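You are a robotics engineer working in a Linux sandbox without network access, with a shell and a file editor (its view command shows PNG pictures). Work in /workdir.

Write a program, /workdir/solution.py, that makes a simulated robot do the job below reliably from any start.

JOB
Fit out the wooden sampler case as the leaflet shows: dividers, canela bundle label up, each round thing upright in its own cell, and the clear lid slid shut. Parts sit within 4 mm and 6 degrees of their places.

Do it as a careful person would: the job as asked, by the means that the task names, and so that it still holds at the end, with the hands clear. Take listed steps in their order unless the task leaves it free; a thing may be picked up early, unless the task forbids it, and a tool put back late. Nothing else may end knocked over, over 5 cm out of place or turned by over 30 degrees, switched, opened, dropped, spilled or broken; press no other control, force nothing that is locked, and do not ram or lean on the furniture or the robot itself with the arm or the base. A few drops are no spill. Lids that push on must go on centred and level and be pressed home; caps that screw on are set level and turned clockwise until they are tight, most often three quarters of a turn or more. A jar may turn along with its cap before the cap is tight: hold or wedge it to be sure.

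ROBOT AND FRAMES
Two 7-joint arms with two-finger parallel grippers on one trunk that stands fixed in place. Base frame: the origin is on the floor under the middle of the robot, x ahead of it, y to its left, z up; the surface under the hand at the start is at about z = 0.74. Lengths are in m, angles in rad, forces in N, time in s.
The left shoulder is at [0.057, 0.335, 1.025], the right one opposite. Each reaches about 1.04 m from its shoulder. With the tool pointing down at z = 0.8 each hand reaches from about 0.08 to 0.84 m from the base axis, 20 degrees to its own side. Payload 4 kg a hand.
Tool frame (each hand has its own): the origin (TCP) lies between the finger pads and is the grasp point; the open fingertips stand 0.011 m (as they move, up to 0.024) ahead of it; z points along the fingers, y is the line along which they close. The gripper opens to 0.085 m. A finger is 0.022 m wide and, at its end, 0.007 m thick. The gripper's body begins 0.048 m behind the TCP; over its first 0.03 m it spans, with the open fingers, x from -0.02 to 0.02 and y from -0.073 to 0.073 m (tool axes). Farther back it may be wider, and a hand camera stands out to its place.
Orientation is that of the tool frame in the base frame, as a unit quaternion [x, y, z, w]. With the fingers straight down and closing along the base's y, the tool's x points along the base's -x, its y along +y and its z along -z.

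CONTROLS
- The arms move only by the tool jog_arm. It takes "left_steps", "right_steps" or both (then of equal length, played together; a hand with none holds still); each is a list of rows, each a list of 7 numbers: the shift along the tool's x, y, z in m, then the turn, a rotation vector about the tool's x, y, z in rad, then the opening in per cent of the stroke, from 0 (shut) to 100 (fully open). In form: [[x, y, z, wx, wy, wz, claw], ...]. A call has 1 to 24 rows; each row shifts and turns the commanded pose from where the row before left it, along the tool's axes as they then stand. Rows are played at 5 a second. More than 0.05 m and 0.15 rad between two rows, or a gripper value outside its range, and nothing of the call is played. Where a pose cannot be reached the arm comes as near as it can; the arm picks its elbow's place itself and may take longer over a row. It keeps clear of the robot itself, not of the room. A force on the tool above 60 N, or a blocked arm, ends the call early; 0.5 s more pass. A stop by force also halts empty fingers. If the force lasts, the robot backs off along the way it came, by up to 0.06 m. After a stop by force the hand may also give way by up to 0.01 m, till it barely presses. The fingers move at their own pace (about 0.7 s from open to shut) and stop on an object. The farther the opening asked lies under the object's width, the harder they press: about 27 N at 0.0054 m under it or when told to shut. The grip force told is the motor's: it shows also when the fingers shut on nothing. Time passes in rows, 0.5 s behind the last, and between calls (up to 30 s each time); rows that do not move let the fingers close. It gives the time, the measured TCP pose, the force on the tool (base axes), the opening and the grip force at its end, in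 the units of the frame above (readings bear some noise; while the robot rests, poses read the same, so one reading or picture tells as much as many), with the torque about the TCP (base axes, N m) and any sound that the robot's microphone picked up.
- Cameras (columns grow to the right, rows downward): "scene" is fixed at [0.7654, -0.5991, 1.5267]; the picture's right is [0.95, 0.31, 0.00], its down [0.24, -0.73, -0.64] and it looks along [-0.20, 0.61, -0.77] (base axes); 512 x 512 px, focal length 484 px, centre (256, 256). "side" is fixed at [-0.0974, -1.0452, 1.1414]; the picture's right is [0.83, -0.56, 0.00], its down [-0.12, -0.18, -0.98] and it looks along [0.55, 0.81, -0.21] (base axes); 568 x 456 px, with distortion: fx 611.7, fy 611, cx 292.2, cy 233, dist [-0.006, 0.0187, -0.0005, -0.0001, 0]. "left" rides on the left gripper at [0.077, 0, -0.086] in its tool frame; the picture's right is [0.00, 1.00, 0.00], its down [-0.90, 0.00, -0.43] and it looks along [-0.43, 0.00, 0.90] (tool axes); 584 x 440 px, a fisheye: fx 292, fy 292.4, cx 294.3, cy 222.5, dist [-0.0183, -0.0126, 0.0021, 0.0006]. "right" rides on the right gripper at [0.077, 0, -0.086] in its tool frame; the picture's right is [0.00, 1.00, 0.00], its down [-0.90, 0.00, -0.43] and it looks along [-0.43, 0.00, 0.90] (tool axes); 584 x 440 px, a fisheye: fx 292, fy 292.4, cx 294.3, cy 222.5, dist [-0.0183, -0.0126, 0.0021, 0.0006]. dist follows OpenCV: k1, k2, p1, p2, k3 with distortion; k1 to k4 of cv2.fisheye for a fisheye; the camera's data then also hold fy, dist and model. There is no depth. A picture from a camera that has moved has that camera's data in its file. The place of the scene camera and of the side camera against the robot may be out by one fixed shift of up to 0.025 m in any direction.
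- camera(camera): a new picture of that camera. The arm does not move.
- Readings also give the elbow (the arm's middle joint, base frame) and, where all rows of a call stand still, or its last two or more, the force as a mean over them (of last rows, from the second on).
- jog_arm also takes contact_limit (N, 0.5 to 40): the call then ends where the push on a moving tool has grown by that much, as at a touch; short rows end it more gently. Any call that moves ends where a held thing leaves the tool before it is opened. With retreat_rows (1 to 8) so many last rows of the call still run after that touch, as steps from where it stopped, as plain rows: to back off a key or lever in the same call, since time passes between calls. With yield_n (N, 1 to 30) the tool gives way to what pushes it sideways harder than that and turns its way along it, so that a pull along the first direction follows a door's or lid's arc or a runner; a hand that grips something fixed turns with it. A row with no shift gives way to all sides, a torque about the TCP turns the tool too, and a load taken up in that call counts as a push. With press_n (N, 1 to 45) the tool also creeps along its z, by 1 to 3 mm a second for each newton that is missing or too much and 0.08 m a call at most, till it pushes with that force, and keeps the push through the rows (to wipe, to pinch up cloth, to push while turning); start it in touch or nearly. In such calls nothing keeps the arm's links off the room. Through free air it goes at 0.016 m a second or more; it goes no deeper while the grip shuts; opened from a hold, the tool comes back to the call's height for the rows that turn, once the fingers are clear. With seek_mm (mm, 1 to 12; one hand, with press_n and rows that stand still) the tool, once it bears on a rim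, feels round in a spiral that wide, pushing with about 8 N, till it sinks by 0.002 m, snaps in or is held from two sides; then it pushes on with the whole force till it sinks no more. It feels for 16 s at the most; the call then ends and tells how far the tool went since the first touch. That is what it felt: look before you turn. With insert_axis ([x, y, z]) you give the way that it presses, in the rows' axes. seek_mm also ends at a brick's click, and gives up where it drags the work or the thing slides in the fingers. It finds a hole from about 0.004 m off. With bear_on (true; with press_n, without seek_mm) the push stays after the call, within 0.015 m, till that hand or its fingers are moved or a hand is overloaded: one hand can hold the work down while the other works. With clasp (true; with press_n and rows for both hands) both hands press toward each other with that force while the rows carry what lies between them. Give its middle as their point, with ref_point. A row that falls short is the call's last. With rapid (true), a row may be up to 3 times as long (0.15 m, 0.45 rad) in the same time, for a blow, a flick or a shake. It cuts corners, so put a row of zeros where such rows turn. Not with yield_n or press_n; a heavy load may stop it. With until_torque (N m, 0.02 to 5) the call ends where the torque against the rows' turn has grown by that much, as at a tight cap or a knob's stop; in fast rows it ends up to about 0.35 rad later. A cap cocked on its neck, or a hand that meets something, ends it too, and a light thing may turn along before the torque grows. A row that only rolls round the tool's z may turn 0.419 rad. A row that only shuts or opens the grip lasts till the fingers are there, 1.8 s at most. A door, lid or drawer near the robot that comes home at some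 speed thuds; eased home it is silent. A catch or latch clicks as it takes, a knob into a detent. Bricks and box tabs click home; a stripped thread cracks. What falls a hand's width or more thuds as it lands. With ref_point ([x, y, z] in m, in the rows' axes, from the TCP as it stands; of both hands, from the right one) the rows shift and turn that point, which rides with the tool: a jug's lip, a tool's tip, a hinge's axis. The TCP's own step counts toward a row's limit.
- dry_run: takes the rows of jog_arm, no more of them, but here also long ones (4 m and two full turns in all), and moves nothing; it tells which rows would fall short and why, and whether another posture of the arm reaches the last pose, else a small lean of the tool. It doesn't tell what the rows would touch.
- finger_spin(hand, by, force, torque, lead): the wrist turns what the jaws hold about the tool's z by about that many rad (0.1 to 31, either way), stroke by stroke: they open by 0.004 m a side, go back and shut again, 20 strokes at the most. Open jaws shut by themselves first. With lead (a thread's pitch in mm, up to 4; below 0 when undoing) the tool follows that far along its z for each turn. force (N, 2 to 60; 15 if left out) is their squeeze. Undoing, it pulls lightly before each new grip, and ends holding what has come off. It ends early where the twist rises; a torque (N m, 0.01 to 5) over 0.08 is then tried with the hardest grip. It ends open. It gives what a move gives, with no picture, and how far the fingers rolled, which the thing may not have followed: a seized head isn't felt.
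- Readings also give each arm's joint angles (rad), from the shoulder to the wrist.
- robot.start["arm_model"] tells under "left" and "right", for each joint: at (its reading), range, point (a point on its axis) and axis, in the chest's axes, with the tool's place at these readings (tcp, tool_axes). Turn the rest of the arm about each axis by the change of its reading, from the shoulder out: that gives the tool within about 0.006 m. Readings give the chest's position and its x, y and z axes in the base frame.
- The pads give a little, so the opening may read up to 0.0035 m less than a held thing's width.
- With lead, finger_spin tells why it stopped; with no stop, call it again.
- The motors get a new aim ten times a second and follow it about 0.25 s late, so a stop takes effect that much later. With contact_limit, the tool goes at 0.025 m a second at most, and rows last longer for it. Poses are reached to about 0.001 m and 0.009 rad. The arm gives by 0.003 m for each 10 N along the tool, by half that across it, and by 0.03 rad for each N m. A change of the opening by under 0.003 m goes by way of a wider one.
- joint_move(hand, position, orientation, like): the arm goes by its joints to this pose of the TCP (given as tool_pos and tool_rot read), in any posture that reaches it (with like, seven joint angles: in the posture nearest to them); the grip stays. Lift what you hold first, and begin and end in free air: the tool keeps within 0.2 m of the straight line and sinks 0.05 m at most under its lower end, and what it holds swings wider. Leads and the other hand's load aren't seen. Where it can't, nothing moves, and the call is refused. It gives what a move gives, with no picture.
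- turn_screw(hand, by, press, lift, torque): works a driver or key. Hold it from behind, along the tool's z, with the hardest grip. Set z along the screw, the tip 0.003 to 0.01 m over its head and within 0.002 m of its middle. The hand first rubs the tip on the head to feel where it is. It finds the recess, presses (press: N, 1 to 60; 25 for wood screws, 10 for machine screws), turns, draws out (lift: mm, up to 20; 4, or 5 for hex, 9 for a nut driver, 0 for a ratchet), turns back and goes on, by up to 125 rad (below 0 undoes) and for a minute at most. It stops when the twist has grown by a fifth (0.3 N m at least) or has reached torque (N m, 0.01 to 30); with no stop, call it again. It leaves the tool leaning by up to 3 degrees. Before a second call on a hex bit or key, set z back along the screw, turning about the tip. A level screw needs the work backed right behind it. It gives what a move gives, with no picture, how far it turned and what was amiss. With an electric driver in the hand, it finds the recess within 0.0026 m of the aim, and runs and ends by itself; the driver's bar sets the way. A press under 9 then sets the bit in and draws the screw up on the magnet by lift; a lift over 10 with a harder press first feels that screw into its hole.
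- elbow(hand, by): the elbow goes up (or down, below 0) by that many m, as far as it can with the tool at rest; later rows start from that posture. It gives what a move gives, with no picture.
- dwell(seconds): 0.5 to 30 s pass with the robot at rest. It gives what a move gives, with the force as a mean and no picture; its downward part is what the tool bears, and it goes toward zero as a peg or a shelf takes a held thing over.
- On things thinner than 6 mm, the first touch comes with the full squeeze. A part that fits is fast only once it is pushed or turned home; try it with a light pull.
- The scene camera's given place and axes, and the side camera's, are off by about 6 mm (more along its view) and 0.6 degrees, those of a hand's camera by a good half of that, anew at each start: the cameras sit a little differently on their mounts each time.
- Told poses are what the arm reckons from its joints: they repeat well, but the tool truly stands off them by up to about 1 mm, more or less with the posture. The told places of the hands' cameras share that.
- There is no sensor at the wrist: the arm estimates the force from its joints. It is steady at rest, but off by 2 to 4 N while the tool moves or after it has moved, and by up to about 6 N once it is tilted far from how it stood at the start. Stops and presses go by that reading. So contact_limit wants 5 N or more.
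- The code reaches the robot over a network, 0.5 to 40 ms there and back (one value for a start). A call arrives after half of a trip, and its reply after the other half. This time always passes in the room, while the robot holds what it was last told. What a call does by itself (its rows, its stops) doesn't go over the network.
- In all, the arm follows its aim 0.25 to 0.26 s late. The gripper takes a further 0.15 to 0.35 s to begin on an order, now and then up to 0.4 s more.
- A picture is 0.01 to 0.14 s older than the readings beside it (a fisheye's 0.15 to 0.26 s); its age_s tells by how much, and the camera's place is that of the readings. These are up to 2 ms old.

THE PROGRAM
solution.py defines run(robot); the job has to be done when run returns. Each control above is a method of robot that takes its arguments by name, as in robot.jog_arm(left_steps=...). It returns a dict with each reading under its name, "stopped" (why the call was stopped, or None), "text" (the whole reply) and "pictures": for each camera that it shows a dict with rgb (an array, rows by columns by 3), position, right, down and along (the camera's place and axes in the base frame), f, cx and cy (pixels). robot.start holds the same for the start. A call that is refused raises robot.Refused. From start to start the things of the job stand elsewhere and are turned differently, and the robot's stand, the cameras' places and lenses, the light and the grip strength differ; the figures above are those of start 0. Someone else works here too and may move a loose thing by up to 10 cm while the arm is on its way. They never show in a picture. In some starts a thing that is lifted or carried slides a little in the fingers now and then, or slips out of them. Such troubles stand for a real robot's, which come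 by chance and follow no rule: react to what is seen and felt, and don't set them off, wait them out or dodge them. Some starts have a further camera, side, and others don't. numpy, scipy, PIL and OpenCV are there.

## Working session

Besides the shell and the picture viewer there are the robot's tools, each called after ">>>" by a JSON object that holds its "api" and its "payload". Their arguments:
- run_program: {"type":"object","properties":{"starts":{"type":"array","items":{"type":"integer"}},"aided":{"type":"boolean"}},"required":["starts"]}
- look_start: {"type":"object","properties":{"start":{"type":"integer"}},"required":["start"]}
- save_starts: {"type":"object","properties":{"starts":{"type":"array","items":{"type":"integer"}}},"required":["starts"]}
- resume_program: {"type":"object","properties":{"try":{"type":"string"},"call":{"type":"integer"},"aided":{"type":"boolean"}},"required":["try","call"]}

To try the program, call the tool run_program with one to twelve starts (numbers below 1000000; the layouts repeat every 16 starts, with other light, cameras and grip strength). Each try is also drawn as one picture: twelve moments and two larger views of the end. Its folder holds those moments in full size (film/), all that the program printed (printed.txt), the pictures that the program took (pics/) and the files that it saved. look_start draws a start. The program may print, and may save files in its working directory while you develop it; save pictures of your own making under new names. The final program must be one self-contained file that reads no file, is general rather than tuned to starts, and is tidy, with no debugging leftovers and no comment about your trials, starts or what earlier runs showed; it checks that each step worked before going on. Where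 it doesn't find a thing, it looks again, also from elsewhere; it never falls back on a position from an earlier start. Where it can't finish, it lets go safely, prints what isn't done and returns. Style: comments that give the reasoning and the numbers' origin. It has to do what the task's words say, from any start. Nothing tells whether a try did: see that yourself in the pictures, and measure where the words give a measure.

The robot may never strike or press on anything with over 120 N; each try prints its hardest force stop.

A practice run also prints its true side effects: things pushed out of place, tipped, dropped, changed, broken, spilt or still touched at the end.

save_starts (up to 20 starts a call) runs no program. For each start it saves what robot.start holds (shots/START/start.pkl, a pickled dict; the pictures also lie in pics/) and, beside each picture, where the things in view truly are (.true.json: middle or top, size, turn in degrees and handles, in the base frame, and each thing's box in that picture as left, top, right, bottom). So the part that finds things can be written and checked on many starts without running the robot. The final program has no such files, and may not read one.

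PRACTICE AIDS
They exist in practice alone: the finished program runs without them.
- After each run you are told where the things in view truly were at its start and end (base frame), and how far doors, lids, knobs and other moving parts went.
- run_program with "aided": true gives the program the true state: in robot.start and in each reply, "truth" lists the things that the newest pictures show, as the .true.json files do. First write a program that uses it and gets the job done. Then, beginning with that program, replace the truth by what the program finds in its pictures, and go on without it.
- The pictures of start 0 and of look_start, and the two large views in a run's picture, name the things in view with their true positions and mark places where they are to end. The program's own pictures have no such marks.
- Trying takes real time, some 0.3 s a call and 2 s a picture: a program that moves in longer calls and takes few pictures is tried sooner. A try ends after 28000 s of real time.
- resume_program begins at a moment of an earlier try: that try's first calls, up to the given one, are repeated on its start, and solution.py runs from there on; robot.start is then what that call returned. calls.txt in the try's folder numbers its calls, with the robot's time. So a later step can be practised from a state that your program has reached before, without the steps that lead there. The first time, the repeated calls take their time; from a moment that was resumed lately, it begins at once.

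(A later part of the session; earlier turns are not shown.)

View /tmp/m.png

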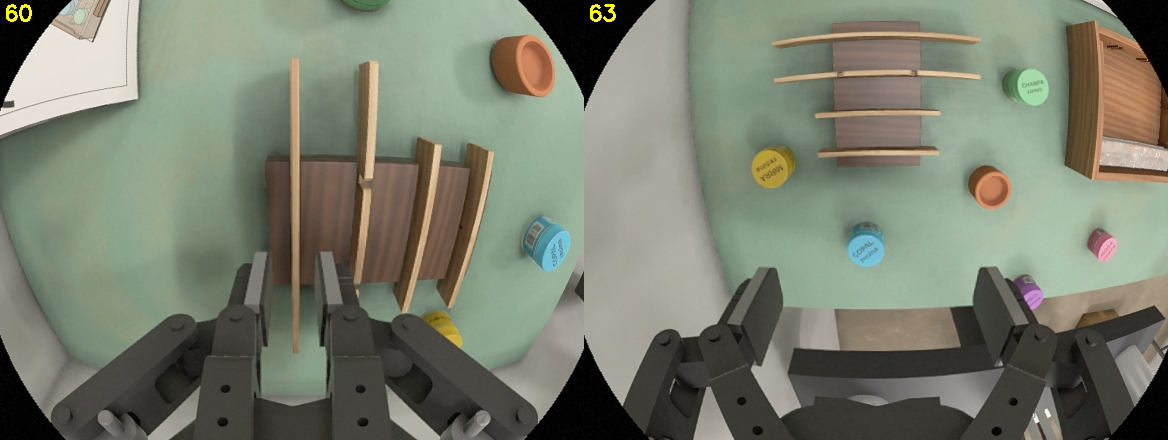

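```bash
cd /workdir && wc -l src/* dev/*.py && cat src/a_geometry.py src/c_arm.py
```

```text
   162 src/a_geometry.py
   196 src/b_camera.py
   187 src/b_fit.py
   328 src/c_arm.py
   358 src/d_things.py
   299 src/e_plan.py
   631 src/f_job.py
    31 dev/a.py
    12 dev/b.py
    39 dev/base0.py
    35 dev/base1.py
    76 dev/base2.py
     8 dev/build.py
    10 dev/calls.py
    43 dev/drops.py
     4 dev/ed.py
    29 dev/fake.py
    52 dev/fit1.py
    62 dev/geo.py
    28 dev/kin.py
    43 dev/logs.py
    29 dev/m_drop.py
    12 dev/m_lid.py
     6 dev/m_steps.py
     9 dev/m_survey.py
     9 dev/mont.py
    37 dev/notes.py
    22 dev/plan.py
    20 dev/rec.py
    24 dev/replay.py
    39 dev/rooms.py
     6 dev/show.py
    14 dev/t_bundle.py
    54 dev/t_cal.py
    25 dev/t_cal2.py
    40 dev/t_cal3.py
    12 dev/t_trace.py
  2991 total
import functools
import itertools

import cv2
import numpy as np
from scipy.optimize import least_squares
from scipy.spatial import ConvexHull
from scipy.spatial.transform import Rotation

MM = 1e-3
DEG = np.pi / 180
TABLE = 0.74                # height of the work surface, from the task
UP = np.array([0., 0., 1.])


# ---------------------------------------------------------------- poses (4 x 4 matrices)

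def pose(position=(0, 0, 0), turn=(0, 0, 0)):
    T = np.eye(4)
    T[:3, :3] = cv2.Rodrigues(np.array(turn, float))[0]
    T[:3, 3] = position
    return T


def flat(x, y, yaw=0.0, z=TABLE):
    return pose((x, y, z), (0, 0, yaw))


def nudge(twist):
    return pose(twist[:3], twist[3:])


def stacked(turns, point, places):
    """An array of poses with these turns, which put a point of the thing at these places."""
    poses = np.tile(np.eye(4), (len(places), 1, 1))
    poses[:, :3, :3], poses[:, :3, 3] = turns.as_matrix(), places - turns.apply(point)
    return poses


def inv(T):
    out = np.eye(4)
    out[:3, :3] = T[:3, :3].T
    out[:3, 3] = -T[:3, 3] @ T[:3, :3]
    return out


def apply(T, points):
    return np.asarray(points) @ T[:3, :3].T + T[:3, 3]


def turn_of(R):
    """Rotation vector of a rotation matrix; exact also for the tiniest turns."""
    sine = np.array([R[2, 1] - R[1, 2], R[0, 2] - R[2, 0], R[1, 0] - R[0, 1]]) / 2
    if np.trace(R[:3, :3]) > 2.9999:
        return sine
    return cv2.Rodrigues(np.ascontiguousarray(R[:3, :3]))[0].ravel()


def twist_of(T):
    return np.r_[T[:3, 3], turn_of(T)]


def yaw_of(T):
    return np.arctan2(T[1, 0], T[0, 0])


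def wrap(angle, period=2 * np.pi):
    return (angle + period / 2) % period - period / 2


def unit(v):
    return v / np.maximum(np.linalg.norm(v, axis=-1, keepdims=True), 1e-12)


def lifted(T, height):
    return pose(height * UP) @ T


# ---------------------------------------------------------------- shapes

def box(x0, x1, y0, y1, z0, z1):
    (x0, x1), (y0, y1) = sorted((x0, x1)), sorted((y0, y1))
    return [(x0, y0), (x1, y0), (x1, y1), (x0, y1)], z0, z1


def drum(radius, z0, z1, sides=28):
    angles = np.arange(sides) * 2 * np.pi / sides
    return np.c_[np.cos(angles), np.sin(angles)] * radius / np.cos(np.pi / sides), z0, z1


class Shape:
    """A union of convex prisms (outline, from, to; in mm) drawn out along the third of `axes`.

    One description serves three ends: clearance, lines of sight and the edges a camera sees.
    With `limbs`, the lines along a round side count as edges where they form the outline.
    """

    def __init__(self, prisms, bevel=0.0, step=4, least=1, axes=np.eye(3), limbs=False, trusted=lambda points: True):
        self.bevel = bevel * MM
        self.planes, self.parts, edges = [], [], []
        for outline, z0, z1 in prisms:
            skin = []
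            corners = np.array(outline, float)
            ahead = np.roll(corners, -1, 0)
            if np.sum(corners[:, 0] * ahead[:, 1] - corners[:, 1] * ahead[:, 0]) < 0:
                corners = corners[::-1]
            corners = np.c_[corners, np.zeros(len(corners))]
            sides = np.roll(corners, -1, 0) - corners
            normals = unit(np.cross(sides, UP))
            self.planes.append((np.r_[normals, [UP, -UP]] @ axes,
                                np.r_[np.sum(normals * corners, 1), z1, -z0] * MM))
            for i, (corner, side) in enumerate(zip(corners, sides)):
                lines = [(corner + z1 * UP, side, UP), (corner + z0 * UP, side, -UP)]
                if limbs or normals[i] @ normals[i - 1] < 0.7:
                    lines.append((corner + z0 * UP, (z1 - z0) * UP, normals[i - 1]))
                for origin, run, other in lines:
                    count = max(least, int(np.ceil(np.linalg.norm(run) / step)))
                    edges += [(origin + run * (k + 0.5) / count, normals[i], other) for k in range(count)]
                    skin += [origin + run * k / count for k in range(count)]
            self.parts.append(np.array(skin) @ axes * MM)
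        points, first, second = np.array(edges).transpose(1, 0, 2) @ axes
        # An edge counts only where it can be trusted to show, and not where two prisms meet.
        real = np.ones(len(points), bool) & trusted(points)
        points = points * MM
        for a, b in ((first, second), (second, first)):
            for along in (-1, 1):
                real &= self.distance(points + 0.1 * MM * (a + along * b)) > 0
        self.edges = points[real], first[real], second[real]
        self.skin = np.concatenate(self.parts)
        self.middle = (self.skin.min(0) + self.skin.max(0)) / 2
        self.radius = np.linalg.norm(self.skin - self.middle, axis=1).max()

    def facets(self, count=120):
        """Points spread evenly over a convex shape's surface, and their outward normals."""
        hull = ConvexHull(self.skin)
        corners = self.skin[hull.simplices]
        areas = np.linalg.norm(np.cross(corners[:, 1] - corners[:, 0], corners[:, 2] - corners[:, 0]), axis=1)
        k = np.searchsorted(np.cumsum(areas), (np.arange(count) + 0.5) / count * areas.sum())
        shares = np.random.default_rng(0).dirichlet((1, 1, 1), count)
        return np.einsum('ij,ijk->ik', shares, corners[k]), hull.equations[k, :3]

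    def distance(self, points):
        """Distance from the surface (below 0 inside); near corners it errs on the safe side."""
        return np.min([(points @ A.T - b).max(-1) for A, b in self.planes], 0)

    def depth(self, point, direction):
        """How far it is from a point inside a single prism to its surface."""
        A, b = self.planes[0]
        return np.min((b - A @ point) / np.maximum(A @ direction, 1e-6))

    def blocks(self, eye, points, grow=0.0):
        """Whether the shape, grown by so much, stands between the eye and each point."""
        rays = points - eye
        blocked = np.zeros(len(points), bool)
        for A, b in self.planes:
            rate = rays @ A.T
            rate[np.abs(rate) < 1e-12] = 1e-12
            t = (b + grow - A @ eye) / rate
            enter = np.where(rate < 0, t, 0).max(1)
            leave = np.where(rate > 0, t, 1).min(1)
            blocked |= enter < leave
        return blocked


# ---------------------------------------------------------------- the hand

STROKE = 85 * MM
EMPTY = 1.5 * MM                            # the thinnest part reads 4 mm, shut fingers read 0
STEP = np.repeat([1 * MM, 0.5 * DEG], 3)    # the arm follows its aim in steps of this size, in base axes


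def fingertip(opening):
    """How far the tips stand ahead of the TCP: they swing on 57.5 mm links, 11 mm open to 24 mm shut."""
    return np.sqrt((57.5 * MM) ** 2 - (37 * MM - (STROKE - opening) / 2) ** 2) - 33 * MM


@functools.lru_cache(None)
def finger_shape(opening_mm):
    """Pads, finger backs and linkage: sizes from the task and from side views of the gripper."""
    inner, tip = opening_mm / 2, fingertip(opening_mm * MM) / MM
    prisms = [box(-31, 31, -40, 40, -100, -66), box(-20, 20, -inner - 8, inner + 8, -70, -58)]
    for s in (-1, 1):
        prisms += [box(-11, 11, s * inner, s * (inner + 7.5), tip - 38, tip),
                   box(-7.5, 7.5, s * inner, s * (inner + 13.5), tip - 38, tip - 6.5),
                   box(-20, 20, s * inner, s * (inner + 16), -70, tip - 38),
                   box(-20, 20, s * (0.6 * inner + 1), s * (inner + 16), -70, tip - 50),
                   box(-15, 15, s * inner, s * max(inner + 32, 50), -95, tip - 44)]
    return Shape(prisms, step=5)


def fingers(opening):
    return finger_shape(int(round(np.clip(opening, 0, STROKE) / MM)))


# What lies behind the fingers: wrist, wrist joint, plug box, camera and camera bracket.
WRIST = Shape([drum(45, -265, -95, 12), drum(62, -350, -265, 12), box(-64, 0, -25, 25, -125, -82),
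               box(0, 103, -24, 24, -135, -76), box(0, 92, -46, 46, -165, -135)], step=25)
# The open pads as the camera sees them; two boxes stand in for their rounded tips.
OPEN_PADS = Shape([box(-half, half, s * 42.75, s * 49.6, -26, tip)
                   for s in (-1, 1) for half, tip in ((11, 7.5), (8, 10.8))], step=1.2,
                  trusted=lambda p: (p[:, 2] > 7.4) | ((np.abs(p[:, 1]) < 43) & (p[:, 2] > -22)))


def hand_pose(position, azimuth, tilt=0.0):
    """Fingers down, the camera on the side `azimuth`; a tilt above 0 leans the tips toward that side."""
    return pose(position, azimuth * UP) @ np.diag([1., -1., -1., 1.]) @ pose(turn=(0, tilt, 0))


def azimuth_of(T):
    """The camera's side once the tool is swung straight down by the shortest way."""
    return np.arctan2(T[1, 0] + T[0, 1], T[0, 0] - T[1, 1])


class Setback(Exception):
    """A step did not go as planned; the job looks again, first for what is lost, and tries anew."""

    def __init__(self, message, lost=None):
        super().__init__(message)
        if lost:
            lost.lost, lost.fitted = True, False


class Chain:
    """The arm's joints, from the model that the robot gives."""

    def __init__(self, start, side):
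        model, chest = start['arm_model'][side], pose(start['chest position'])
        chest[:3, :3] = np.transpose(start['chest axes'])
        self.zero = np.array(model['at'])
        self.low, self.high = np.transpose(model['range'])
        self.points = apply(chest, model['point'])
        self.axes = unit(np.array(model['axis']) @ chest[:3, :3].T)
        self.tool = pose(model['tcp'])
        self.tool[:3, :3] = np.transpose(model['tool_axes'])
        self.tool = chest @ self.tool

    def forward(self, joints):
        T, points, axes = np.eye(4), [], []
        for point, axis, angle in zip(self.points, self.axes, joints - self.zero):
            points.append(apply(T, point))
            axes.append(T[:3, :3] @ axis)
            step = pose(turn=axis * angle)
            step[:3, 3] = point - step[:3, :3] @ point
            T = T @ step
        return T @ self.tool, np.array(points), np.array(axes)

    def solve(self, goal, joints, free=np.ones(7)):
        """The least change of the joints that reaches the goal, as the robot does it; else None."""
        joints = np.array(joints, float)
        for _ in range(25):
            T, points, axes = self.forward(joints)
            error = np.r_[goal[:3, 3] - T[:3, 3], turn_of(goal @ inv(T))]
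            if np.abs(error).max() < 3e-4:
                return joints
            J = np.c_[np.cross(axes, T[:3, 3] - points), axes].T * free
            change = J.T @ np.linalg.solve(J @ J.T + 1e-4 * np.eye(6), error)
            joints += change * min(1, 0.4 / np.abs(change).max())
        return None

    def allows(self, joints, margin=0.08):
        # Near a straight elbow (joint 4) the arm turns clumsy, so that one keeps a wider margin.
        return (joints is not None and joints[3] > 0.3
                and np.all(joints > self.low + margin) and np.all(joints < self.high - margin))

    def upright(self, goal):
        """The posture for a goal with the elbow straight above the line from shoulder to hand."""
        reach = goal[:2, 3] - 0.3 * goal[:2, 2] - self.points[0, :2]
        heading = np.arctan2(reach[1], reach[0])
        guess = [heading, 0.6, 0, 1.3, 0, 1.25, wrap(azimuth_of(goal) - heading)]
        joints = self.solve(goal, guess, free=np.array([1, 1, 0, 1, 1, 1, 1]))
        return None if joints is None else wrap(joints)


def glide(start, goal, pace=1.0, long_way=False):
    """Poses for rows from start to goal that set off and arrive gently."""
    spin = wrap(azimuth_of(goal) - azimuth_of(start))
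    if long_way:
        spin -= 2 * np.pi * np.sign(spin)
    lean = turn_of(pose(turn=-spin * UP) @ goal @ inv(start))
    shift = goal[:3, 3] - start[:3, 3]
    # A row may take 0.05 m and 0.15 rad; the first and last two go at a third and two thirds.
    length = max(np.linalg.norm(shift) / 0.045, np.hypot(spin, np.linalg.norm(lean)) / 0.135) / pace
    count = int(np.ceil(length + min(2, 3 * length))) or 1
    speed = np.minimum(np.minimum(np.arange(1, count + 1), np.arange(count, 0, -1)), 3)
    poses = []
    for u in np.cumsum(speed) / speed.sum():
        T = pose(turn=u * spin * UP) @ pose(turn=u * lean) @ start
        T[:3, 3] = start[:3, 3] + u * shift
        poses.append(T)
    return poses


class Arm:
    """One arm with its hand, its camera and what it holds."""

    def __init__(self, robot, side, room):
        self.robot, self.side, self.room = robot, side, room
        self.chain = Chain(robot.start, side)
        self.shoulder = self.chain.points[0, :2]
        # Each arm waits beside its shoulder, out of the other's way; the left one has the wall next to it.
        self.berth = hand_pose((0.40, 0.38, 1.05) if side == 'left' else (0.36, -0.56, 1.05), 0)
        self.mount = np.zeros(6)        # how the camera sits off its told place
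        self.load = None
        self.width = 0.0                # of the load, between the pads
        self.grasp = np.eye(4)          # the load in the tool frame
        self.bias = np.eye(4)           # how far off its true pose the load appears to the camera
        self.read(robot.start)
        self.aim = self.tool            # the commanded pose, which rows go on from
        self.claw = STROKE

    @property
    def other(self):
        return self.room.arms[self.room.arms.index(self) - 1]

    def read(self, reply):
        def reading(name):
            return np.array(reply[f'{self.side}_{name}'], float)

        quaternion = unit(reading('tool_rot'))
        angle = 2 * np.arccos(np.clip(quaternion[3], -1, 1))
        self.tool = pose(reading('tool_pos'), unit(quaternion[:3]) * angle)
        self.joints, self.force = reading('joint angles'), reading('ft_force')
        self.opening = float(reading('opening'))
        if self.load:
            self.load.pose = self.tool @ self.grasp

    def play(self, poses, claw=None, rest=0, **options):
        """Send poses as rows, then `rest` still rows. Returns why the arm stopped early, or None."""
        self.claw = self.claw if claw is None else float(np.clip(claw, 0, STROKE))
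        poses = list(poses)
        poses += [poses[-1] if poses else self.aim] * rest
        for first in range(0, len(poses), 24):
            rows = []
            for T in poses[first:first + 24]:
                rows.append([*np.round(twist_of(inv(self.aim) @ T), 7).tolist(), 100 * self.claw / STROKE])
                self.aim = T
            reply = self.robot.jog_arm(**{f'{self.side}_steps': rows}, **options)
            self.read(reply)
            stop = reply['stopped']
            if stop:
                self.aim = self.tool
            if self.load and (self.opening < EMPTY or 'left the tool' in (stop or '')):
                part, self.load = self.load, None
                raise Setback(f'the {part.name} has slipped out', lost=part)
            if stop:
                return stop
        return None

    def run(self, poses, claw=None, rest=0, **options):
        stop = self.play(poses, claw, rest, **options)
        if stop:
            raise Setback(f'the {self.side} arm stopped: {stop}')

    def move(self, goal, claw=None, rest=0, pace=1.0):
        self.run(glide(self.aim, goal, pace), claw, rest)

    def grip(self, claw):
        self.run([], claw, rest=1)

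    def look(self):
        """A picture, placed by the arm's own reading, which all moves refer to as well."""
        picture = self.robot.camera(camera=self.side)['pictures'][self.side]
        return View(picture, self.tool, self.mount, fingers(self.opening + 1 * MM))

    def lack(self, goal):
        """Shift and turn, in base axes, from the measured pose to the goal."""
        return np.r_[goal[:3, 3] - self.tool[:3, 3], turn_of(goal @ inv(self.tool))]

    def onward(self, change):
        """The commanded pose, shifted and turned in base axes."""
        T = pose(turn=change[3:]) @ self.aim
        T[:3, 3] = self.aim[:3, 3] + change[:3]
        return T

    def settle(self, goal, pace=0.3):
        """Come as close to a goal as the arm's steps allow, going by the reading."""
        for _ in range(4):
            lack = self.lack(goal)
            lack[np.abs(lack) < 0.62 * STEP] = 0
            if not lack.any():
                break
            self.move(self.onward(lack), rest=2, pace=pace)

    def rise(self, height, pace=0.3, rest=0):
        self.move(lifted(self.aim, height), rest=rest, pace=pace)

    def press(self, shift, limit=7, pace=0.1):
        """Shift slowly and end at a touch of so many N. Returns how far (m) the tool stayed short."""
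        end = self.tool[:3, 3] + shift
        stop = self.play(glide(self.aim, pose(shift) @ self.aim, pace), rest=1, contact_limit=limit)
        return max((end - self.tool[:3, 3]) @ unit(shift), 0.1 * MM) if stop else 0.0

    def descend(self, goal, limit=7, pace=0.1):
        """Press straight down to the goal's height."""
        return self.press(self.lack(goal)[2] * UP, limit, pace)

    def strain(self, T):
        """What a pose asks of the arm: near 0 if easy, infinite if it can't be taken."""
        # The wrist joint is 0.31 m behind the TCP; upper arm and forearm together span 0.735 m.
        wrist = T[:3, 3] - 0.31 * T[:3, 2] - self.chain.points[1]
        reach = np.linalg.norm(wrist)
        twist = abs(wrap(azimuth_of(T) - np.arctan2(wrist[1], wrist[0])))
        if not 0.26 < reach < 0.722 or twist > 150 * DEG:
            return np.inf
        return 20 * max(0, reach - 0.66) + 0.5 * reach + 0.05 * twist ** 2

    def posture(self, T):
        """The joints for a pose, if they leave a good margin; `strain` alone can't judge a steep tilt."""
        joints = self.chain.upright(T)
        return joints if self.chain.allows(joints, margin=0.15) else None

    def points(self, T, opening):
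        """Points on the hand and its load when the tool stands at T."""
        parts = [fingers(opening).skin, WRIST.skin]
        if self.load:
            parts.append(apply(self.grasp, self.load.shape.skin))
        return apply(T, np.concatenate(parts))

    def links(self, joints):
        """Points along forearm and wrist, for keeping the arms apart."""
        T, points, _ = self.chain.forward(joints)
        return np.r_[np.linspace(points[3], points[5], 6), np.linspace(points[5], T[:3, 3], 6),
                     [apply(T, (0.06, 0, -0.11))]]

    def passable(self, poses, opening):
        """Whether the joints can follow the poses and nothing stands in the way."""
        others, joints = self.other.links(self.other.joints), self.joints
        # The elbow is about 0.07 m thick, and the left one works close to the room's wall.
        elbow_limit = max(self.room.area[3] - 0.085, self.links(joints)[0, 1] + 0.005)
        # An end that is close to something must not bar the way to or from it.
        ends = [self.room.clearance(self.points(T, opening), self.load) for T in [self.aim, *poses[-1:]]]
        margin = min(8 * MM, min(ends[0], max(ends[-1], 2 * MM)) - 1.5 * MM)
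        for T in poses:
            joints = self.chain.solve(T, joints)
            if not self.chain.allows(joints, margin=0.02):
                return False
            links = self.links(joints)
            if np.linalg.norm(links[:, None] - others, axis=2).min() < 0.16 or links[0, 1] > elbow_limit:
                return False
            if self.room.clearance(self.points(T, opening), self.load) < margin:
                return False
        return True

    def above(self, T, height):
        """T, raised until all of hand and load are at least so high over the table."""
        lowest = self.points(T, 0)[:, 2].min()
        return lifted(T, max(0, TABLE + height - lowest))

    def travel(self, goal, claw=None, height=0.075):
        """Go over the top of things to a goal in free air. The case, the tallest, is 56 mm high."""
        opening = max(self.opening, self.claw if claw is None else claw)
        for attempt in range(2):
            start, end = self.above(self.aim, height), self.above(goal, height)
            hubs = [end[:3, 3], start[:3, 3], (0.48, 0.5 * self.shoulder[1], max(start[2, 3], end[2, 3]))]
            routes = [[start, end]]
            # Else turn the hand in one place, where there is room for the camera to swing.
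            for hub, (a, b) in itertools.product(hubs, [(start.copy(), end.copy())]):
                a, b = a.copy(), b.copy()
                a[:3, 3] = b[:3, 3] = hub
                routes.append([start, a, b, end])
            for route, long_way in itertools.product(routes, (False, True)):
                poses = []
                for a, b in zip([self.aim] + route, route + [goal]):
                    if not np.allclose(a, b, atol=1e-4):
                        turns = abs(wrap(azimuth_of(a) - azimuth_of(b))) > 0.05
                        poses += glide(a, b, long_way=long_way and turns)
                if self.passable(poses, opening):
                    self.run(poses, claw, rest=2)
                    if np.any(np.abs(self.lack(goal)) > 8 * STEP):
                        self.aim = self.tool
                        raise Setback(f'the {self.side} arm fell short')
                    # After a stop the commanded pose is known only to a step; readings in free air mend that.
                    self.aim = self.onward(-0.3 * self.lack(self.aim))
                    return
            if attempt or not self.straighten():
                raise Setback(f'no free way for the {self.side} arm')

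    def straighten(self):
        """Put the elbow back on top: rows let it drift, and the joints' ranges then run out."""
        self.move(self.above(self.aim, 0.09))
        joints = self.chain.upright(self.aim)
        if not self.chain.allows(joints) or np.abs(joints - self.joints).max() < 0.15:
            return False
        turn = turn_of(self.aim)
        angle = np.linalg.norm(turn)
        reply = self.robot.joint_move(
            hand=self.side, position=self.aim[:3, 3].tolist(), like=joints.tolist(),
            orientation=[*(unit(turn) * np.sin(angle / 2)).tolist(), float(np.cos(angle / 2))])
        self.read(reply)
        return True
```

```bash
cd /workdir && cat src/f_job.py | head -520
```

```text
# ---------------------------------------------------------------- the job

class Job:
    def __init__(self, robot):
        self.robot, self.room = robot, Room()
        self.right, self.left = self.room.arms = [Arm(robot, side, self.room) for side in ('right', 'left')]
        self.surveys = 0
        self.failed_pinches = []

    # ------------------------------------------------------------ looking

    def park(self, arm):
        if np.linalg.norm(arm.lack(arm.berth)[:3]) > 0.02:
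            arm.travel(arm.berth)

    def engage(self, arm):
        self.park(arm.other)
        return arm

    def survey(self):
        """Pictures of the whole table from 0.3 m above it, each time from other places."""
        back, aside = ((0, 0), (0.08, -0.06), (0.04, 0.05))[self.surveys % 3]
        self.surveys += 1
        views = []
        for arm, x, y, azimuth in ((self.right, 0.56, -0.2, 90), (self.left, 0.56, 0.28, -90),
                                   (self.left, 0.55, 0.28, 0), (self.right, 0.58, -0.05, 0)):
            # At first both hands may stay out, each on its own side.
            if len(views) == 3 or arm.other.tool[1, 3] * np.sign(y) > -0.14:
                self.engage(arm)
            arm.travel(hand_pose((x - back, y + aside, 1.05), azimuth * DEG), claw=STROKE)
            arm.straighten()
            arm.run([], rest=2)
            views.append(arm.look())
        return views

    def vantage(self, target, offsets, arms=None):
        """A picture of a point from one of the offsets, or as near to one as a camera can come."""
        arms = [arm for arm in self.room.arms if arm.load] or arms or self.room.arms
        options = []
        for arm, offset, (back, up), azimuth, tilt in itertools.product(
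                arms, offsets, ((0, 0), (0.05, 0.02), (0.1, 0.05), (0.2, 0.05)), np.radians(range(0, 360, 30)), np.radians([0, 20])):
            eye = target + offset + up * UP + back * unit(np.r_[(0.5, 0) - target[:2], 0])
            T = hand_pose(eye, azimuth, tilt) @ pose(-CAMERA[:3, 3])
            astray = np.arccos(unit(target - eye) @ (T @ CAMERA)[:3, 2])
            options.append((3 * astray ** 2 + 20 * back + 2 * tilt + 0.5 * np.linalg.norm(arm.lack(T)[:3]) + arm.strain(T), arm, T))
        for cost, arm, T in sorted(options, key=lambda option: option[0]):
            if cost < np.inf and burden(arm, T, STROKE, arm.load) < 1.5 and arm.posture(T) is not None:
                self.engage(arm).travel(T, claw=None if arm.load else STROKE)
                return arm.look()
        raise Setback('no camera can get there')

    def seek(self, thing, views):
        """The pose of a thing that stands on the table; if the views don't show it, others are taken."""
        for _ in range(3):
            T = self.room.find(thing, views)
            if T is not None:
                return T
            views = [self.vantage(thing.centre, [(0, 0, 0.3)])] if self.right.load or self.left.load else self.survey()
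        raise Setback(f'the {thing.name} is nowhere to be seen')

    def take_stock(self):
        room = self.room
        views = [arm.look() for arm in room.arms] + self.survey()
        room.map_table(views)
        group = [views, self.seek(room.case, views)]
        calibrate([group], room.arms)
        room.case.pose = group[1]
        room.map_table(views)
        room.leaflet.pose = room.search(room.leaflet, views, np.arange(-99, -80, 1.5) * DEG)[1]
        room.holder.pose = self.seek(room.holder, views)
        room.fill_holder(views)
        for part in (*room.pots, room.bundle, room.lid):
            T = room.find(part, views)
            part.pose, part.lost = (room.case.pose, True) if T is None else (T, False)
        room.lid.pose = room.face_lid(views, room.lid.pose, None)
        self.study_case(group)

    def study_case(self, group):
        """Close pictures by both hands: they tell the case's front from its back and calibrate the cameras."""
        room, case, ways = self.room, self.room.case, []
        for arm in room.arms:
            views = [self.vantage(case.centre, [(0, 0, 0.19) + side * case.pose[:3, 1] for side in (-0.06, 0.06)], [arm])]
            self.watch(case, views[0])
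            ways.append([(views, *room.refit(case, views, case.pose @ pose(turn=a * UP), case.slack(8 * MM, 3 * DEG), False))
                         for a in (0, np.pi)])
        print('case', np.round([[f[2] for f in w] for w in ways], 2).tolist())
        groups = [[views, T] for views, T, _ in max(zip(*ways), key=lambda fits: sum(f[2] for f in fits))]
        group[1] = nearest(group[1], groups[0][1], np.pi)
        print('misfit %.3f' % calibrate([group, *groups], room.arms))
        case.pose = groups[-1][1]

    def watch(self, thing, view):
        """Note where a thing stands now. Returns how far that is from where it was thought to be."""
        room = self.room
        # Against the case's wood, a part's edges are fainter than against the mat.
        least = 0.45 if thing in room.inside(room.case) else 0.6
        T, agree = room.follow(thing, [view])
        note('watch', thing, T, agree)
        if agree < least:
            T = room.find(thing, [view], sure=True) if thing.face and least == 0.6 else None
            if T is None:
                raise Setback(f'the {thing.name} is not where it was', lost=thing)
        moved = np.linalg.norm(apply(T, thing.shape.skin) - apply(thing.pose, thing.shape.skin), axis=1).max()
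        room.put(thing, T)
        return moved

    def check_load(self, arm, view):
        """Measure whether the load has slid along the pads. Returns how far."""
        part = arm.load
        if arm.opening < arm.width - 4 * MM:
            raise Setback(f'the {part.name} sits badly in the fingers')
        seen = part.pose @ arm.bias
        still = fit([view], part.look, seen, freedoms(x=0.3 * MM, z=0.3 * MM), part.colour)[1]
        T, agree = fit([view], part.look, seen, freedoms(x=4 * MM, z=11 * MM), part.colour)
        T = T @ inv(arm.bias)
        note('load%.2f' % still, part, T, agree)
        slid = np.linalg.norm(T[:3, 3] - part.pose[:3, 3])
        # The camera sees a divider edge-on, which tells too little; that one is checked by touch.
        if slid < 2.5 * MM or agree < still + 0.1 or part in self.room.dividers:
            return 0.0
        part.pose, arm.grasp = T, inv(arm.tool) @ T
        return slid

    def locate(self, part):
        """Find a part that has fallen or was moved, whichever way it lies."""
        room = self.room
        views = [self.vantage(part.centre * (1, 1, 0) + TABLE * UP, [(0, 0, 0.28)])]
        for thing in (room.case, room.holder):
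            if np.linalg.norm((thing.centre - part.centre)[:2]) < 0.15:
                self.watch(thing, views[0])
        last = part.pose
        if part.upright and last[2, 3] < TABLE + 9 * MM:
            T, agree = room.follow(part, views)
            note('still', part, T, agree)
            if agree > 0.7:
                part.pose, part.lost = T, False
                return
        for reach in (0.22, 2.0):
            views = views if reach < 1 else self.survey()
            T = room.trace(part, views, reach)
            if T is not None:
                part.pose = T
                T = self.examine(part, views[:reach < 1])
            if T is not None:
                part.pose, part.lost = room.face_lid(views, T, yaw_of(last)) if part is room.lid else T, False
                note('located', part, part.pose, 0)
                return
        part.pose = last
        raise Setback(f'the {part.name} is nowhere to be seen')

    def examine(self, part, views):
        """The pose of a part that was glimpsed, from slanting views of a pot's ends or a long part's sides."""
        room, seen = self.room, []
        for _ in range(3):
            axis = np.cross(part.pose[:3, 0], UP) if part.period else part.pose[:3, 2] * (1, 1, 0)
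            axis = unit(axis) if np.linalg.norm(axis) > 0.5 else np.array([0., 1., 0.])
            if any(abs(axis @ other) > 0.75 for other in seen):
                break
            seen.append(axis)
            views = views + [self.vantage(part.centre, [side * axis + 0.16 * UP]) for side in (0.12, -0.12)]
            T = room.trace(part, views, part.body.radius + 0.03)
            if T is None:
                return None
            part.pose = T
        part.pose = room.rested(part, room.right_way_up(part, views, part.pose))
        return room.follow(part, views, 4 * MM, 2 * DEG)[0] if part.upright else part.pose

    def verify(self, part, view):
        """Measure where a part stands in the case; if it seems out of place, a look from straight above decides."""
        for again in (False, True):
            view = self.vantage(part.centre, [(0, 0, 0.17)]) if again else view
            self.watch(self.room.case, view)
            self.watch(part, view)
            if self.room.in_place(part):
                return
        part.fitted = False
        raise Setback(f'the {part.name} is not in its place')

    def review(self):
        """Look once more at all that is in the case."""
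        case = self.room.case
        view = self.vantage(case.centre, [(0, 0, 0.2) + side * case.pose[:3, 1] for side in (-0.05, 0.05)])
        for part in self.room.parts[:-1]:
            self.verify(part, view)

    # ------------------------------------------------------------ taking and setting down

    def seize(self, arm, part, grip, width):
        arm.grip(0)
        if not max(width - 4 * MM, EMPTY) < arm.opening < width + 2 * MM:
            raise Setback(f'the {part.name} is not in the fingers', lost=part)
        # The pads centre the part and square it; along them it stays where it stood.
        arm.load, arm.width, arm.grasp = part, width, inv(grip)
        arm.grasp[[0, 2], 3] = (inv(arm.tool) @ part.pose)[[0, 2], 3]
        part.pose = arm.tool @ arm.grasp

    def take(self, part, placing=True):
        """Take hold of a part that stands upright. Returns the way that was chosen."""
        room, hold = self.room, part.hold
        for _ in range(4):
            way = choose(room, part, placing)
            if way is None:
                raise Setback(f'no hand can reach the {part.name}')
            arm = self.engage(way.arm)
            arm.travel(lifted(way.pick(part), hold.depth + 25 * MM), claw=hold.width + SPARE)
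            view = arm.look()
            # One divider looks like the next, so it is the holder that tells which is which.
            if part in room.inside(room.holder) and self.watch(room.holder, view) > 10 * MM:
                continue
            if self.watch(part, view) < 10 * MM:
                break
        else:
            raise Setback(f'the {part.name} does not hold still', lost=part)
        goal = way.pick(part)
        arm.settle(lifted(goal, hold.depth + 4 * MM))
        if arm.descend(goal) > 2 * MM:
            raise Setback(f'the fingers met something above the {part.name}', lost=part)
        self.seize(arm, part, way.grip, hold.width)
        return way

    def fetch(self, part, placing=True):
        """Take a part and lift it; a picture notes how it sits in the fingers, for later comparison."""
        way = self.take(part, placing)
        arm = way.arm
        seen, agree = fit([arm.look()], part.look, part.pose, freedoms(x=2 * MM, z=2 * MM), part.colour)
        note('bias', part, seen, agree)
        arm.bias = inv(part.pose) @ seen
        arm.rise(20 * MM)
        return way

    def over(self, arm, spot, foot):
        """The tool pose that holds the load over a spot in the case's frame, its foot so high over the table."""
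        return lifted(self.room.case.pose @ spot, foot - spot[2, 3]) @ inv(arm.grasp)

    def steady(self, arm):
        """Whether a picture finds the case and the load where they were thought to be."""
        view = arm.look()
        return self.watch(self.room.case, view) + self.check_load(arm, view) < 3 * MM

    def carry(self, arm, spot):
        """Bring the load over a spot, 19 mm above the case's rim."""
        for _ in range(4):
            arm.travel(self.over(arm, spot, 75 * MM))
            if self.steady(arm):
                break
        goal = self.over(arm, spot, spot[2, 3])
        if arm.strain(goal) == np.inf or self.room.clearance(apply(goal, WRIST.skin), arm.load) < 5 * MM:
            raise Setback('the case is no longer within easy reach')
        arm.settle(self.over(arm, spot, 75 * MM))

    def sink(self, arm, spot, foot):
        if arm.descend(self.over(arm, spot, foot)) > 2 * MM:
            raise Setback(f'the {arm.load.name} met something on its way into the case')

    def hover(self, arm, spot, foot):
        """Lower the load to just above where it goes in, and aim anew from close by."""
        self.sink(arm, spot, foot)
        for _ in range(3):
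            arm.settle(self.over(arm, spot, foot))
            if self.steady(arm):
                return arm.settle(self.over(arm, spot, foot))
            if np.linalg.norm(arm.lack(self.over(arm, spot, foot))[:2]) > 8 * MM:
                break
        raise Setback(f'the case or the {arm.load.name} does not hold still')

    def let_go(self, arm, T, spare=2.5 * MM):
        part, arm.load = arm.load, None
        part.pose = T
        arm.grip(arm.width + spare)

    def withdraw(self, arm):
        arm.move(arm.above(arm.aim, 0.065), rest=2, pace=0.3)

    def put_down(self, arm, path=()):
        """Set the load on a free place of the mat, as near to upright as the grip allows."""
        part, spot = arm.load, free_spot(arm, path)
        arm.travel(lifted(spot, 25 * MM) @ inv(arm.grasp))
        arm.settle(lifted(spot, 25 * MM) @ inv(arm.grasp))
        arm.descend(lifted(spot, -10 * MM) @ inv(arm.grasp), limit=6, pace=0.05)
        self.let_go(arm, spot, SPARE)
        part.lost = not part.upright
        arm.move(arm.aim @ pose((0, 0, -40 * MM)), pace=0.3)
        self.withdraw(arm)

    def rub(self, arm, down, radius):
        """Circle the hand, pressed down by so much, so that what it bears on finds its notch."""
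        base = arm.aim
        ring = [pose((r * np.cos(a), r * np.sin(a), -down)) @ base
                for a, r in zip(np.arange(20) * np.pi / 4, np.minimum(np.linspace(0.5, 1.5, 20), 1) * radius)]
        arm.run([*ring, lifted(base, -down), base])

    def bed(self, arm, goal):
        """Press down to the goal, rubbing where it sticks. Returns whether the tool got there."""
        for radius in (1.5 * MM, 2.5 * MM, None):
            # The arm gives 0.3 mm a newton, so 3 mm beyond the goal make a firm touch.
            arm.descend(lifted(goal, -3 * MM), limit=8, pace=0.07)
            high = -arm.lack(goal)[2]
            note('bed', self.room.case, self.room.case.pose, high / MM)
            if high < 2.5 * MM or not radius:
                return high < 2.5 * MM
            self.rub(arm, 2 * MM, radius)

    def tamp(self, arm, part, grip):
        """Press a divider home with the shut fingertips, which also tells how high it stands."""
        # The plain one is pressed 3.5 mm to the front, so that the rear finger clears the bundle.
        aside = -3.5 * MM * self.room.case.pose[:3, 1] * (part is self.room.dividers[0])
        goal = pose(aside + part.hold.depth * UP) @ part.pose @ grip
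        arm.rise(arm.lack(goal)[2] + 28 * MM)
        arm.move(lifted(goal, 28 * MM), claw=0, rest=2)
        arm.settle(lifted(goal, 28 * MM))
        if not self.bed(arm, goal):
            part.pose = lifted(part.pose, -arm.lack(goal)[2] + 1 * MM)
            raise Setback(f'the {part.name} does not go down')

    def seat(self, way):
        """Push a divider down into its notches and let it go."""
        arm, part = way.arm, way.arm.load
        home = self.bed(arm, self.over(arm, way.spot, FLOOR))
        self.let_go(arm, self.room.case.pose @ way.spot)
        if not home:
            self.tamp(arm, part, way.grip)

    # ------------------------------------------------------------ the steps of the leaflet

    def set_bundle(self, way):
        """The fingers need room behind the bundle, so it is set down short and pushed to the back."""
        arm, spot, case, bundle = way.arm, way.spot, self.room.case, self.room.bundle
        self.set_pot(way)
        self.withdraw(arm)

        def tool(y, azimuth):
            # The open fingers' edges, 11 mm from the TCP, bear on its face, 14.5 mm from its middle.
            return case.pose @ hand_pose((0, y - 25.5 * MM, 12 * MM + fingertip(STROKE)), azimuth)

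        start, end = spot[1, 3] - 7 * MM, bundle.place[1, 3]
        azimuth = min((np.pi / 2, -np.pi / 2), key=lambda azimuth: burden(arm, tool(end, azimuth), STROKE, bundle))
        arm.travel(lifted(tool(start, azimuth), 0.055), claw=STROKE)
        if self.watch(case, arm.look()) > 10 * MM:
            raise Setback('the case has been moved')
        arm.settle(lifted(tool(start, azimuth), 0.055))
        if arm.descend(tool(start, azimuth)) > 2 * MM:
            raise Setback('the fingers met something in front of the bundle', lost=bundle)
        arm.move(arm.onward(arm.lack(tool(end, azimuth))), pace=0.05, rest=1)
        arm.move(tool(end - 5 * MM, azimuth))
        bundle.pose = case.pose @ nearest(bundle.place, spot, np.pi)

    def set_long(self, way):
        """It is only 1 mm shorter than the case is wide, so it goes in askew and centres itself as it is squared."""
        arm, spot, part = way.arm, way.spot, way.arm.load
        askew = min((spot @ pose(turn=a * DEG * UP) for a in (15, -15)),
                    key=lambda T: burden(arm, self.over(arm, T, 43 * MM), arm.width, part))
        self.carry(arm, askew)
        self.sink(arm, askew, 43 * MM)        # 3 mm above the bundle, 3 mm below the groove
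        arm.move(arm.onward(arm.lack(self.over(arm, spot, 43 * MM)) * (0, 0, 0, 0, 0, 1)), pace=0.25)
        self.hover(arm, spot, 31 * MM)
        if spot[2, 3] < RIB_TOP:
            return self.seat(way)
        # There is no room for a finger between it and the bundle: it slides down between the pads.
        self.let_go(arm, lifted(self.room.case.pose @ spot, FLOOR - spot[2, 3]))
        self.rub(arm, 0, 2.5 * MM)
        self.tamp(arm, part, way.grip)

    def set_short(self, way):
        """It has 1 mm of play between the front wall and the plain divider, so it goes down along the wall."""
        clear = pose((0, 4 * MM, 0)) @ way.spot
        self.carry(way.arm, clear)
        self.hover(way.arm, clear, 34 * MM)
        way.arm.settle(self.over(way.arm, pose((0, -1 * MM, 0)) @ way.spot, 34 * MM), pace=0.05)
        self.seat(way)

    def set_pot(self, way):
        arm, spot = way.arm, way.spot
        self.carry(arm, spot)
        self.hover(arm, spot, 33 * MM)
        # A part that has slid down in the fingers meets the floor early, which does no harm.
        if arm.descend(self.over(arm, spot, spot[2, 3])) > 12 * MM:
            raise Setback(f'the {arm.load.name} met something on its way down')
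        self.let_go(arm, lifted(self.room.case.pose @ spot, FLOOR - spot[2, 3]))

    def set_lid(self, way):
        """The plate has 3 mm of play between the cheeks: one edge goes in first, and guides the other."""
        arm, spot = way.arm, way.spot

        def tool(side, outward, roll, height):
            edge = pose((side * 96 * MM, 0, 0))
            T = spot @ pose((side * outward, 0, height)) @ edge @ pose(turn=(0, side * roll, 0)) @ inv(edge)
            return self.over(arm, T, T[2, 3])

        # Near its shut place the camera has the whole case in view.
        self.carry(arm, pose((0, 0.8 * LID_TRAVEL, 0)) @ spot)
        side = min((1, -1), key=lambda side: arm.strain(tool(side, 0, 4 * DEG, 0.06)))
        arm.move(tool(side, -3 * MM, 4 * DEG, 18 * MM), rest=2, pace=0.5)
        self.check_load(arm, arm.look())
        arm.settle(tool(side, -3 * MM, 4 * DEG, 18 * MM))
        if arm.descend(tool(side, -3 * MM, 4 * DEG, 1.5 * MM)) > 2 * MM:
            raise Setback('the lid met something above the ledge')
        arm.settle(tool(side, 2.5 * MM, 4 * DEG, 1.5 * MM), pace=0.1)
        arm.move(arm.onward(arm.lack(tool(side, 2.5 * MM, 0, 1.5 * MM))), rest=1, pace=0.1)
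        self.check_load(arm, arm.look())
        self.slide_lid(arm)

    def slide_lid(self, arm):
        """Slide the lid home from wherever it lies on the ledge."""
        room, case, lid = self.room, self.room.case, self.room.lid

        def gap():
            return room.misplacement(lid)[1]

        # Held by its grooves alone it would bind, so it is carried until over half of it is in.
        while gap() > 60 * MM:
            arm.settle(self.over(arm, pose((0, -gap(), 0)) @ lid.place, LEDGE), pace=0.1)
            short, view = arm.press(case.pose[:3, 1] * 30 * MM), arm.look()
            note('pushed', lid, lid.pose, short / MM)
            self.check_load(arm, view)
            if short + self.watch(case, view) > 10 * MM:
                arm.move(pose(case.pose[:3, 1] * (gap() - LID_TRAVEL - 5 * MM)) @ arm.aim, pace=0.15)
                raise Setback('the lid has jammed')
        # One pad pushes it the rest of the way; once it is shut, the case slides along.
        self.let_go(arm, lid.pose, 3 * MM)
        arm.press(case.pose[:3, 1] * (gap() + 4 * MM))
        lid.pose = case.pose @ lid.place
        arm.move(pose(case.pose[:3, 1] * -1.5 * MM) @ arm.aim)

    # ------------------------------------------------------------ moving the case

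    def drag_case(self, end):
        """One pull by the rim; the case stays on the table, so nothing in it can fall."""
        room, case = self.room, self.room.case
        plan = best_drag(room, end)
        if plan is None:
            raise Setback('no hand can move the case')
        arm, grip = plan
        self.engage(arm).travel(lifted(case.pose @ grip, 45 * MM), claw=9 * MM + SPARE)
        arm.straighten()
        arm.run([], rest=2)
        if self.watch(case, arm.look()) > 15 * MM:
            raise Setback('the case has been moved')
        arm.settle(lifted(case.pose @ grip, 16 * MM))
        if arm.descend(case.pose @ grip) > 2 * MM:
            raise Setback('the fingers met something above the rim of the case', lost=case)
        arm.grip(0)
        held = inv(case.pose) @ arm.aim
        stop = arm.play([T @ held for T in glide(case.pose, end, pace=0.2)], rest=1)
        note('dragged', case, end, arm.opening / MM)
        end = arm.tool @ inv(held) if stop else end
        room.put(case, flat(*end[:2, 3], yaw_of(end)))
        arm.grip(9 * MM + SPARE)
        arm.rise(45 * MM, rest=2)
        self.watch(case, arm.look())

    def move_case(self, site):
        """Shift the case to the site, then turn it there, a quarter turn at most for each grip."""
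        case = self.room.case
        path = between(case.pose, site)
        for pot in in_the_way(self.room, path):
            self.put_down(self.fetch(pot, placing=False).arm, path)
        for _ in range(8):
            turn = wrap(yaw_of(site) - yaw_of(case.pose))
            if np.linalg.norm(site[:2, 3] - case.pose[:2, 3]) > 12 * MM:
                self.drag_case(flat(*site[:2, 3], yaw_of(case.pose)))
            elif abs(turn) > 6 * DEG:
                self.drag_case(flat(*site[:2, 3], yaw_of(case.pose) + turn / np.ceil(abs(turn) / (95 * DEG))))
            else:
                return

    # ------------------------------------------------------------ mishaps

    def rake(self, part, shift):
        """Shift a part by pressing the shut fingertips on its top."""
        top = part.centre + part.body.depth(part.body.middle, part.pose[2, :3]) * UP
        options = []
        for arm, azimuth, tilt in itertools.product(self.room.arms, np.radians(range(0, 360, 15)), TILTS):
            T = hand_pose(top + 11 * MM * abs(np.sin(tilt)) * UP, azimuth, tilt) @ pose((0, 0, -fingertip(0)))
            options.append((max(burden(arm, pose(s) @ T, 0, part) for s in (0 * shift, shift)) + 6 * abs(tilt), arm, T))
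        cost, arm, T = min(options, key=lambda option: option[0])
        if cost == np.inf:
            raise Setback(f'no hand can get at the {part.name}')
        self.engage(arm).travel(lifted(T, 30 * MM), claw=0)
        arm.settle(lifted(T, 30 * MM))
        part.lost = True
        arm.descend(lifted(T, -6 * MM), limit=5, pace=0.05)
        arm.move(pose(shift) @ arm.aim, rest=1, pace=0.05)
        part.pose = pose(shift) @ part.pose
        self.withdraw(arm)

    def hand_over(self, giver):
        """Pass a long part to the other hand, which turns it by a quarter. Returns the arm that holds it."""
        part, taker = giver.load, giver.other
        meeting = best_meeting(giver) if can_pass(giver, inv(giver.grasp)) else None
        if meeting is None:
            return giver
        T, grip, width = meeting
        giver.travel(T @ inv(giver.grasp))
        goal = part.pose @ grip
        taker.travel(goal @ pose((0, 0, -STANDOFF)), claw=width + 2 * SPARE)
        try:
            taker.settle(goal @ pose((0, 0, -40 * MM)))
            giver.run([], rest=1)
            if taker.press(taker.lack(goal)[:3]) > 3 * MM:
                raise Setback(f'the hands met over the {part.name}')
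            self.seize(taker, part, grip, width)
            self.let_go(giver, part.pose, SPARE)
        finally:
            free = giver if taker.load else taker
            free.move(free.aim @ pose((0, 0, -STANDOFF)), claw=free.opening + SPARE * (free is taker), pace=0.5)
        return self.engage(taker)

    def rescue(self, part):
        """Pinch a part as it lies and set it on the mat, nearer to upright; or else make room for that."""
        pinch = best_pinch(self.room, part, self.failed_pinches)
        if pinch is None:
            return self.rake(part, best_shift(self.room, part))
        arm, grip, width, lean, spare = pinch
        goal = leaning(part.pose @ grip, lean, width)
        print('  pinch', arm.side, 'w%.0f lean %.0f spare %.0f' % (width / MM, lean / DEG, spare / MM), np.round(grip[:3, 2], 2), np.round(apply(grip, (0, 0, fingertip(width))) / MM))
        self.failed_pinches.append(goal)
        self.engage(arm).travel(goal @ pose((0, 0, -45 * MM)), claw=width + spare)
        arm.settle(goal @ pose((0, 0, -45 * MM)))
```

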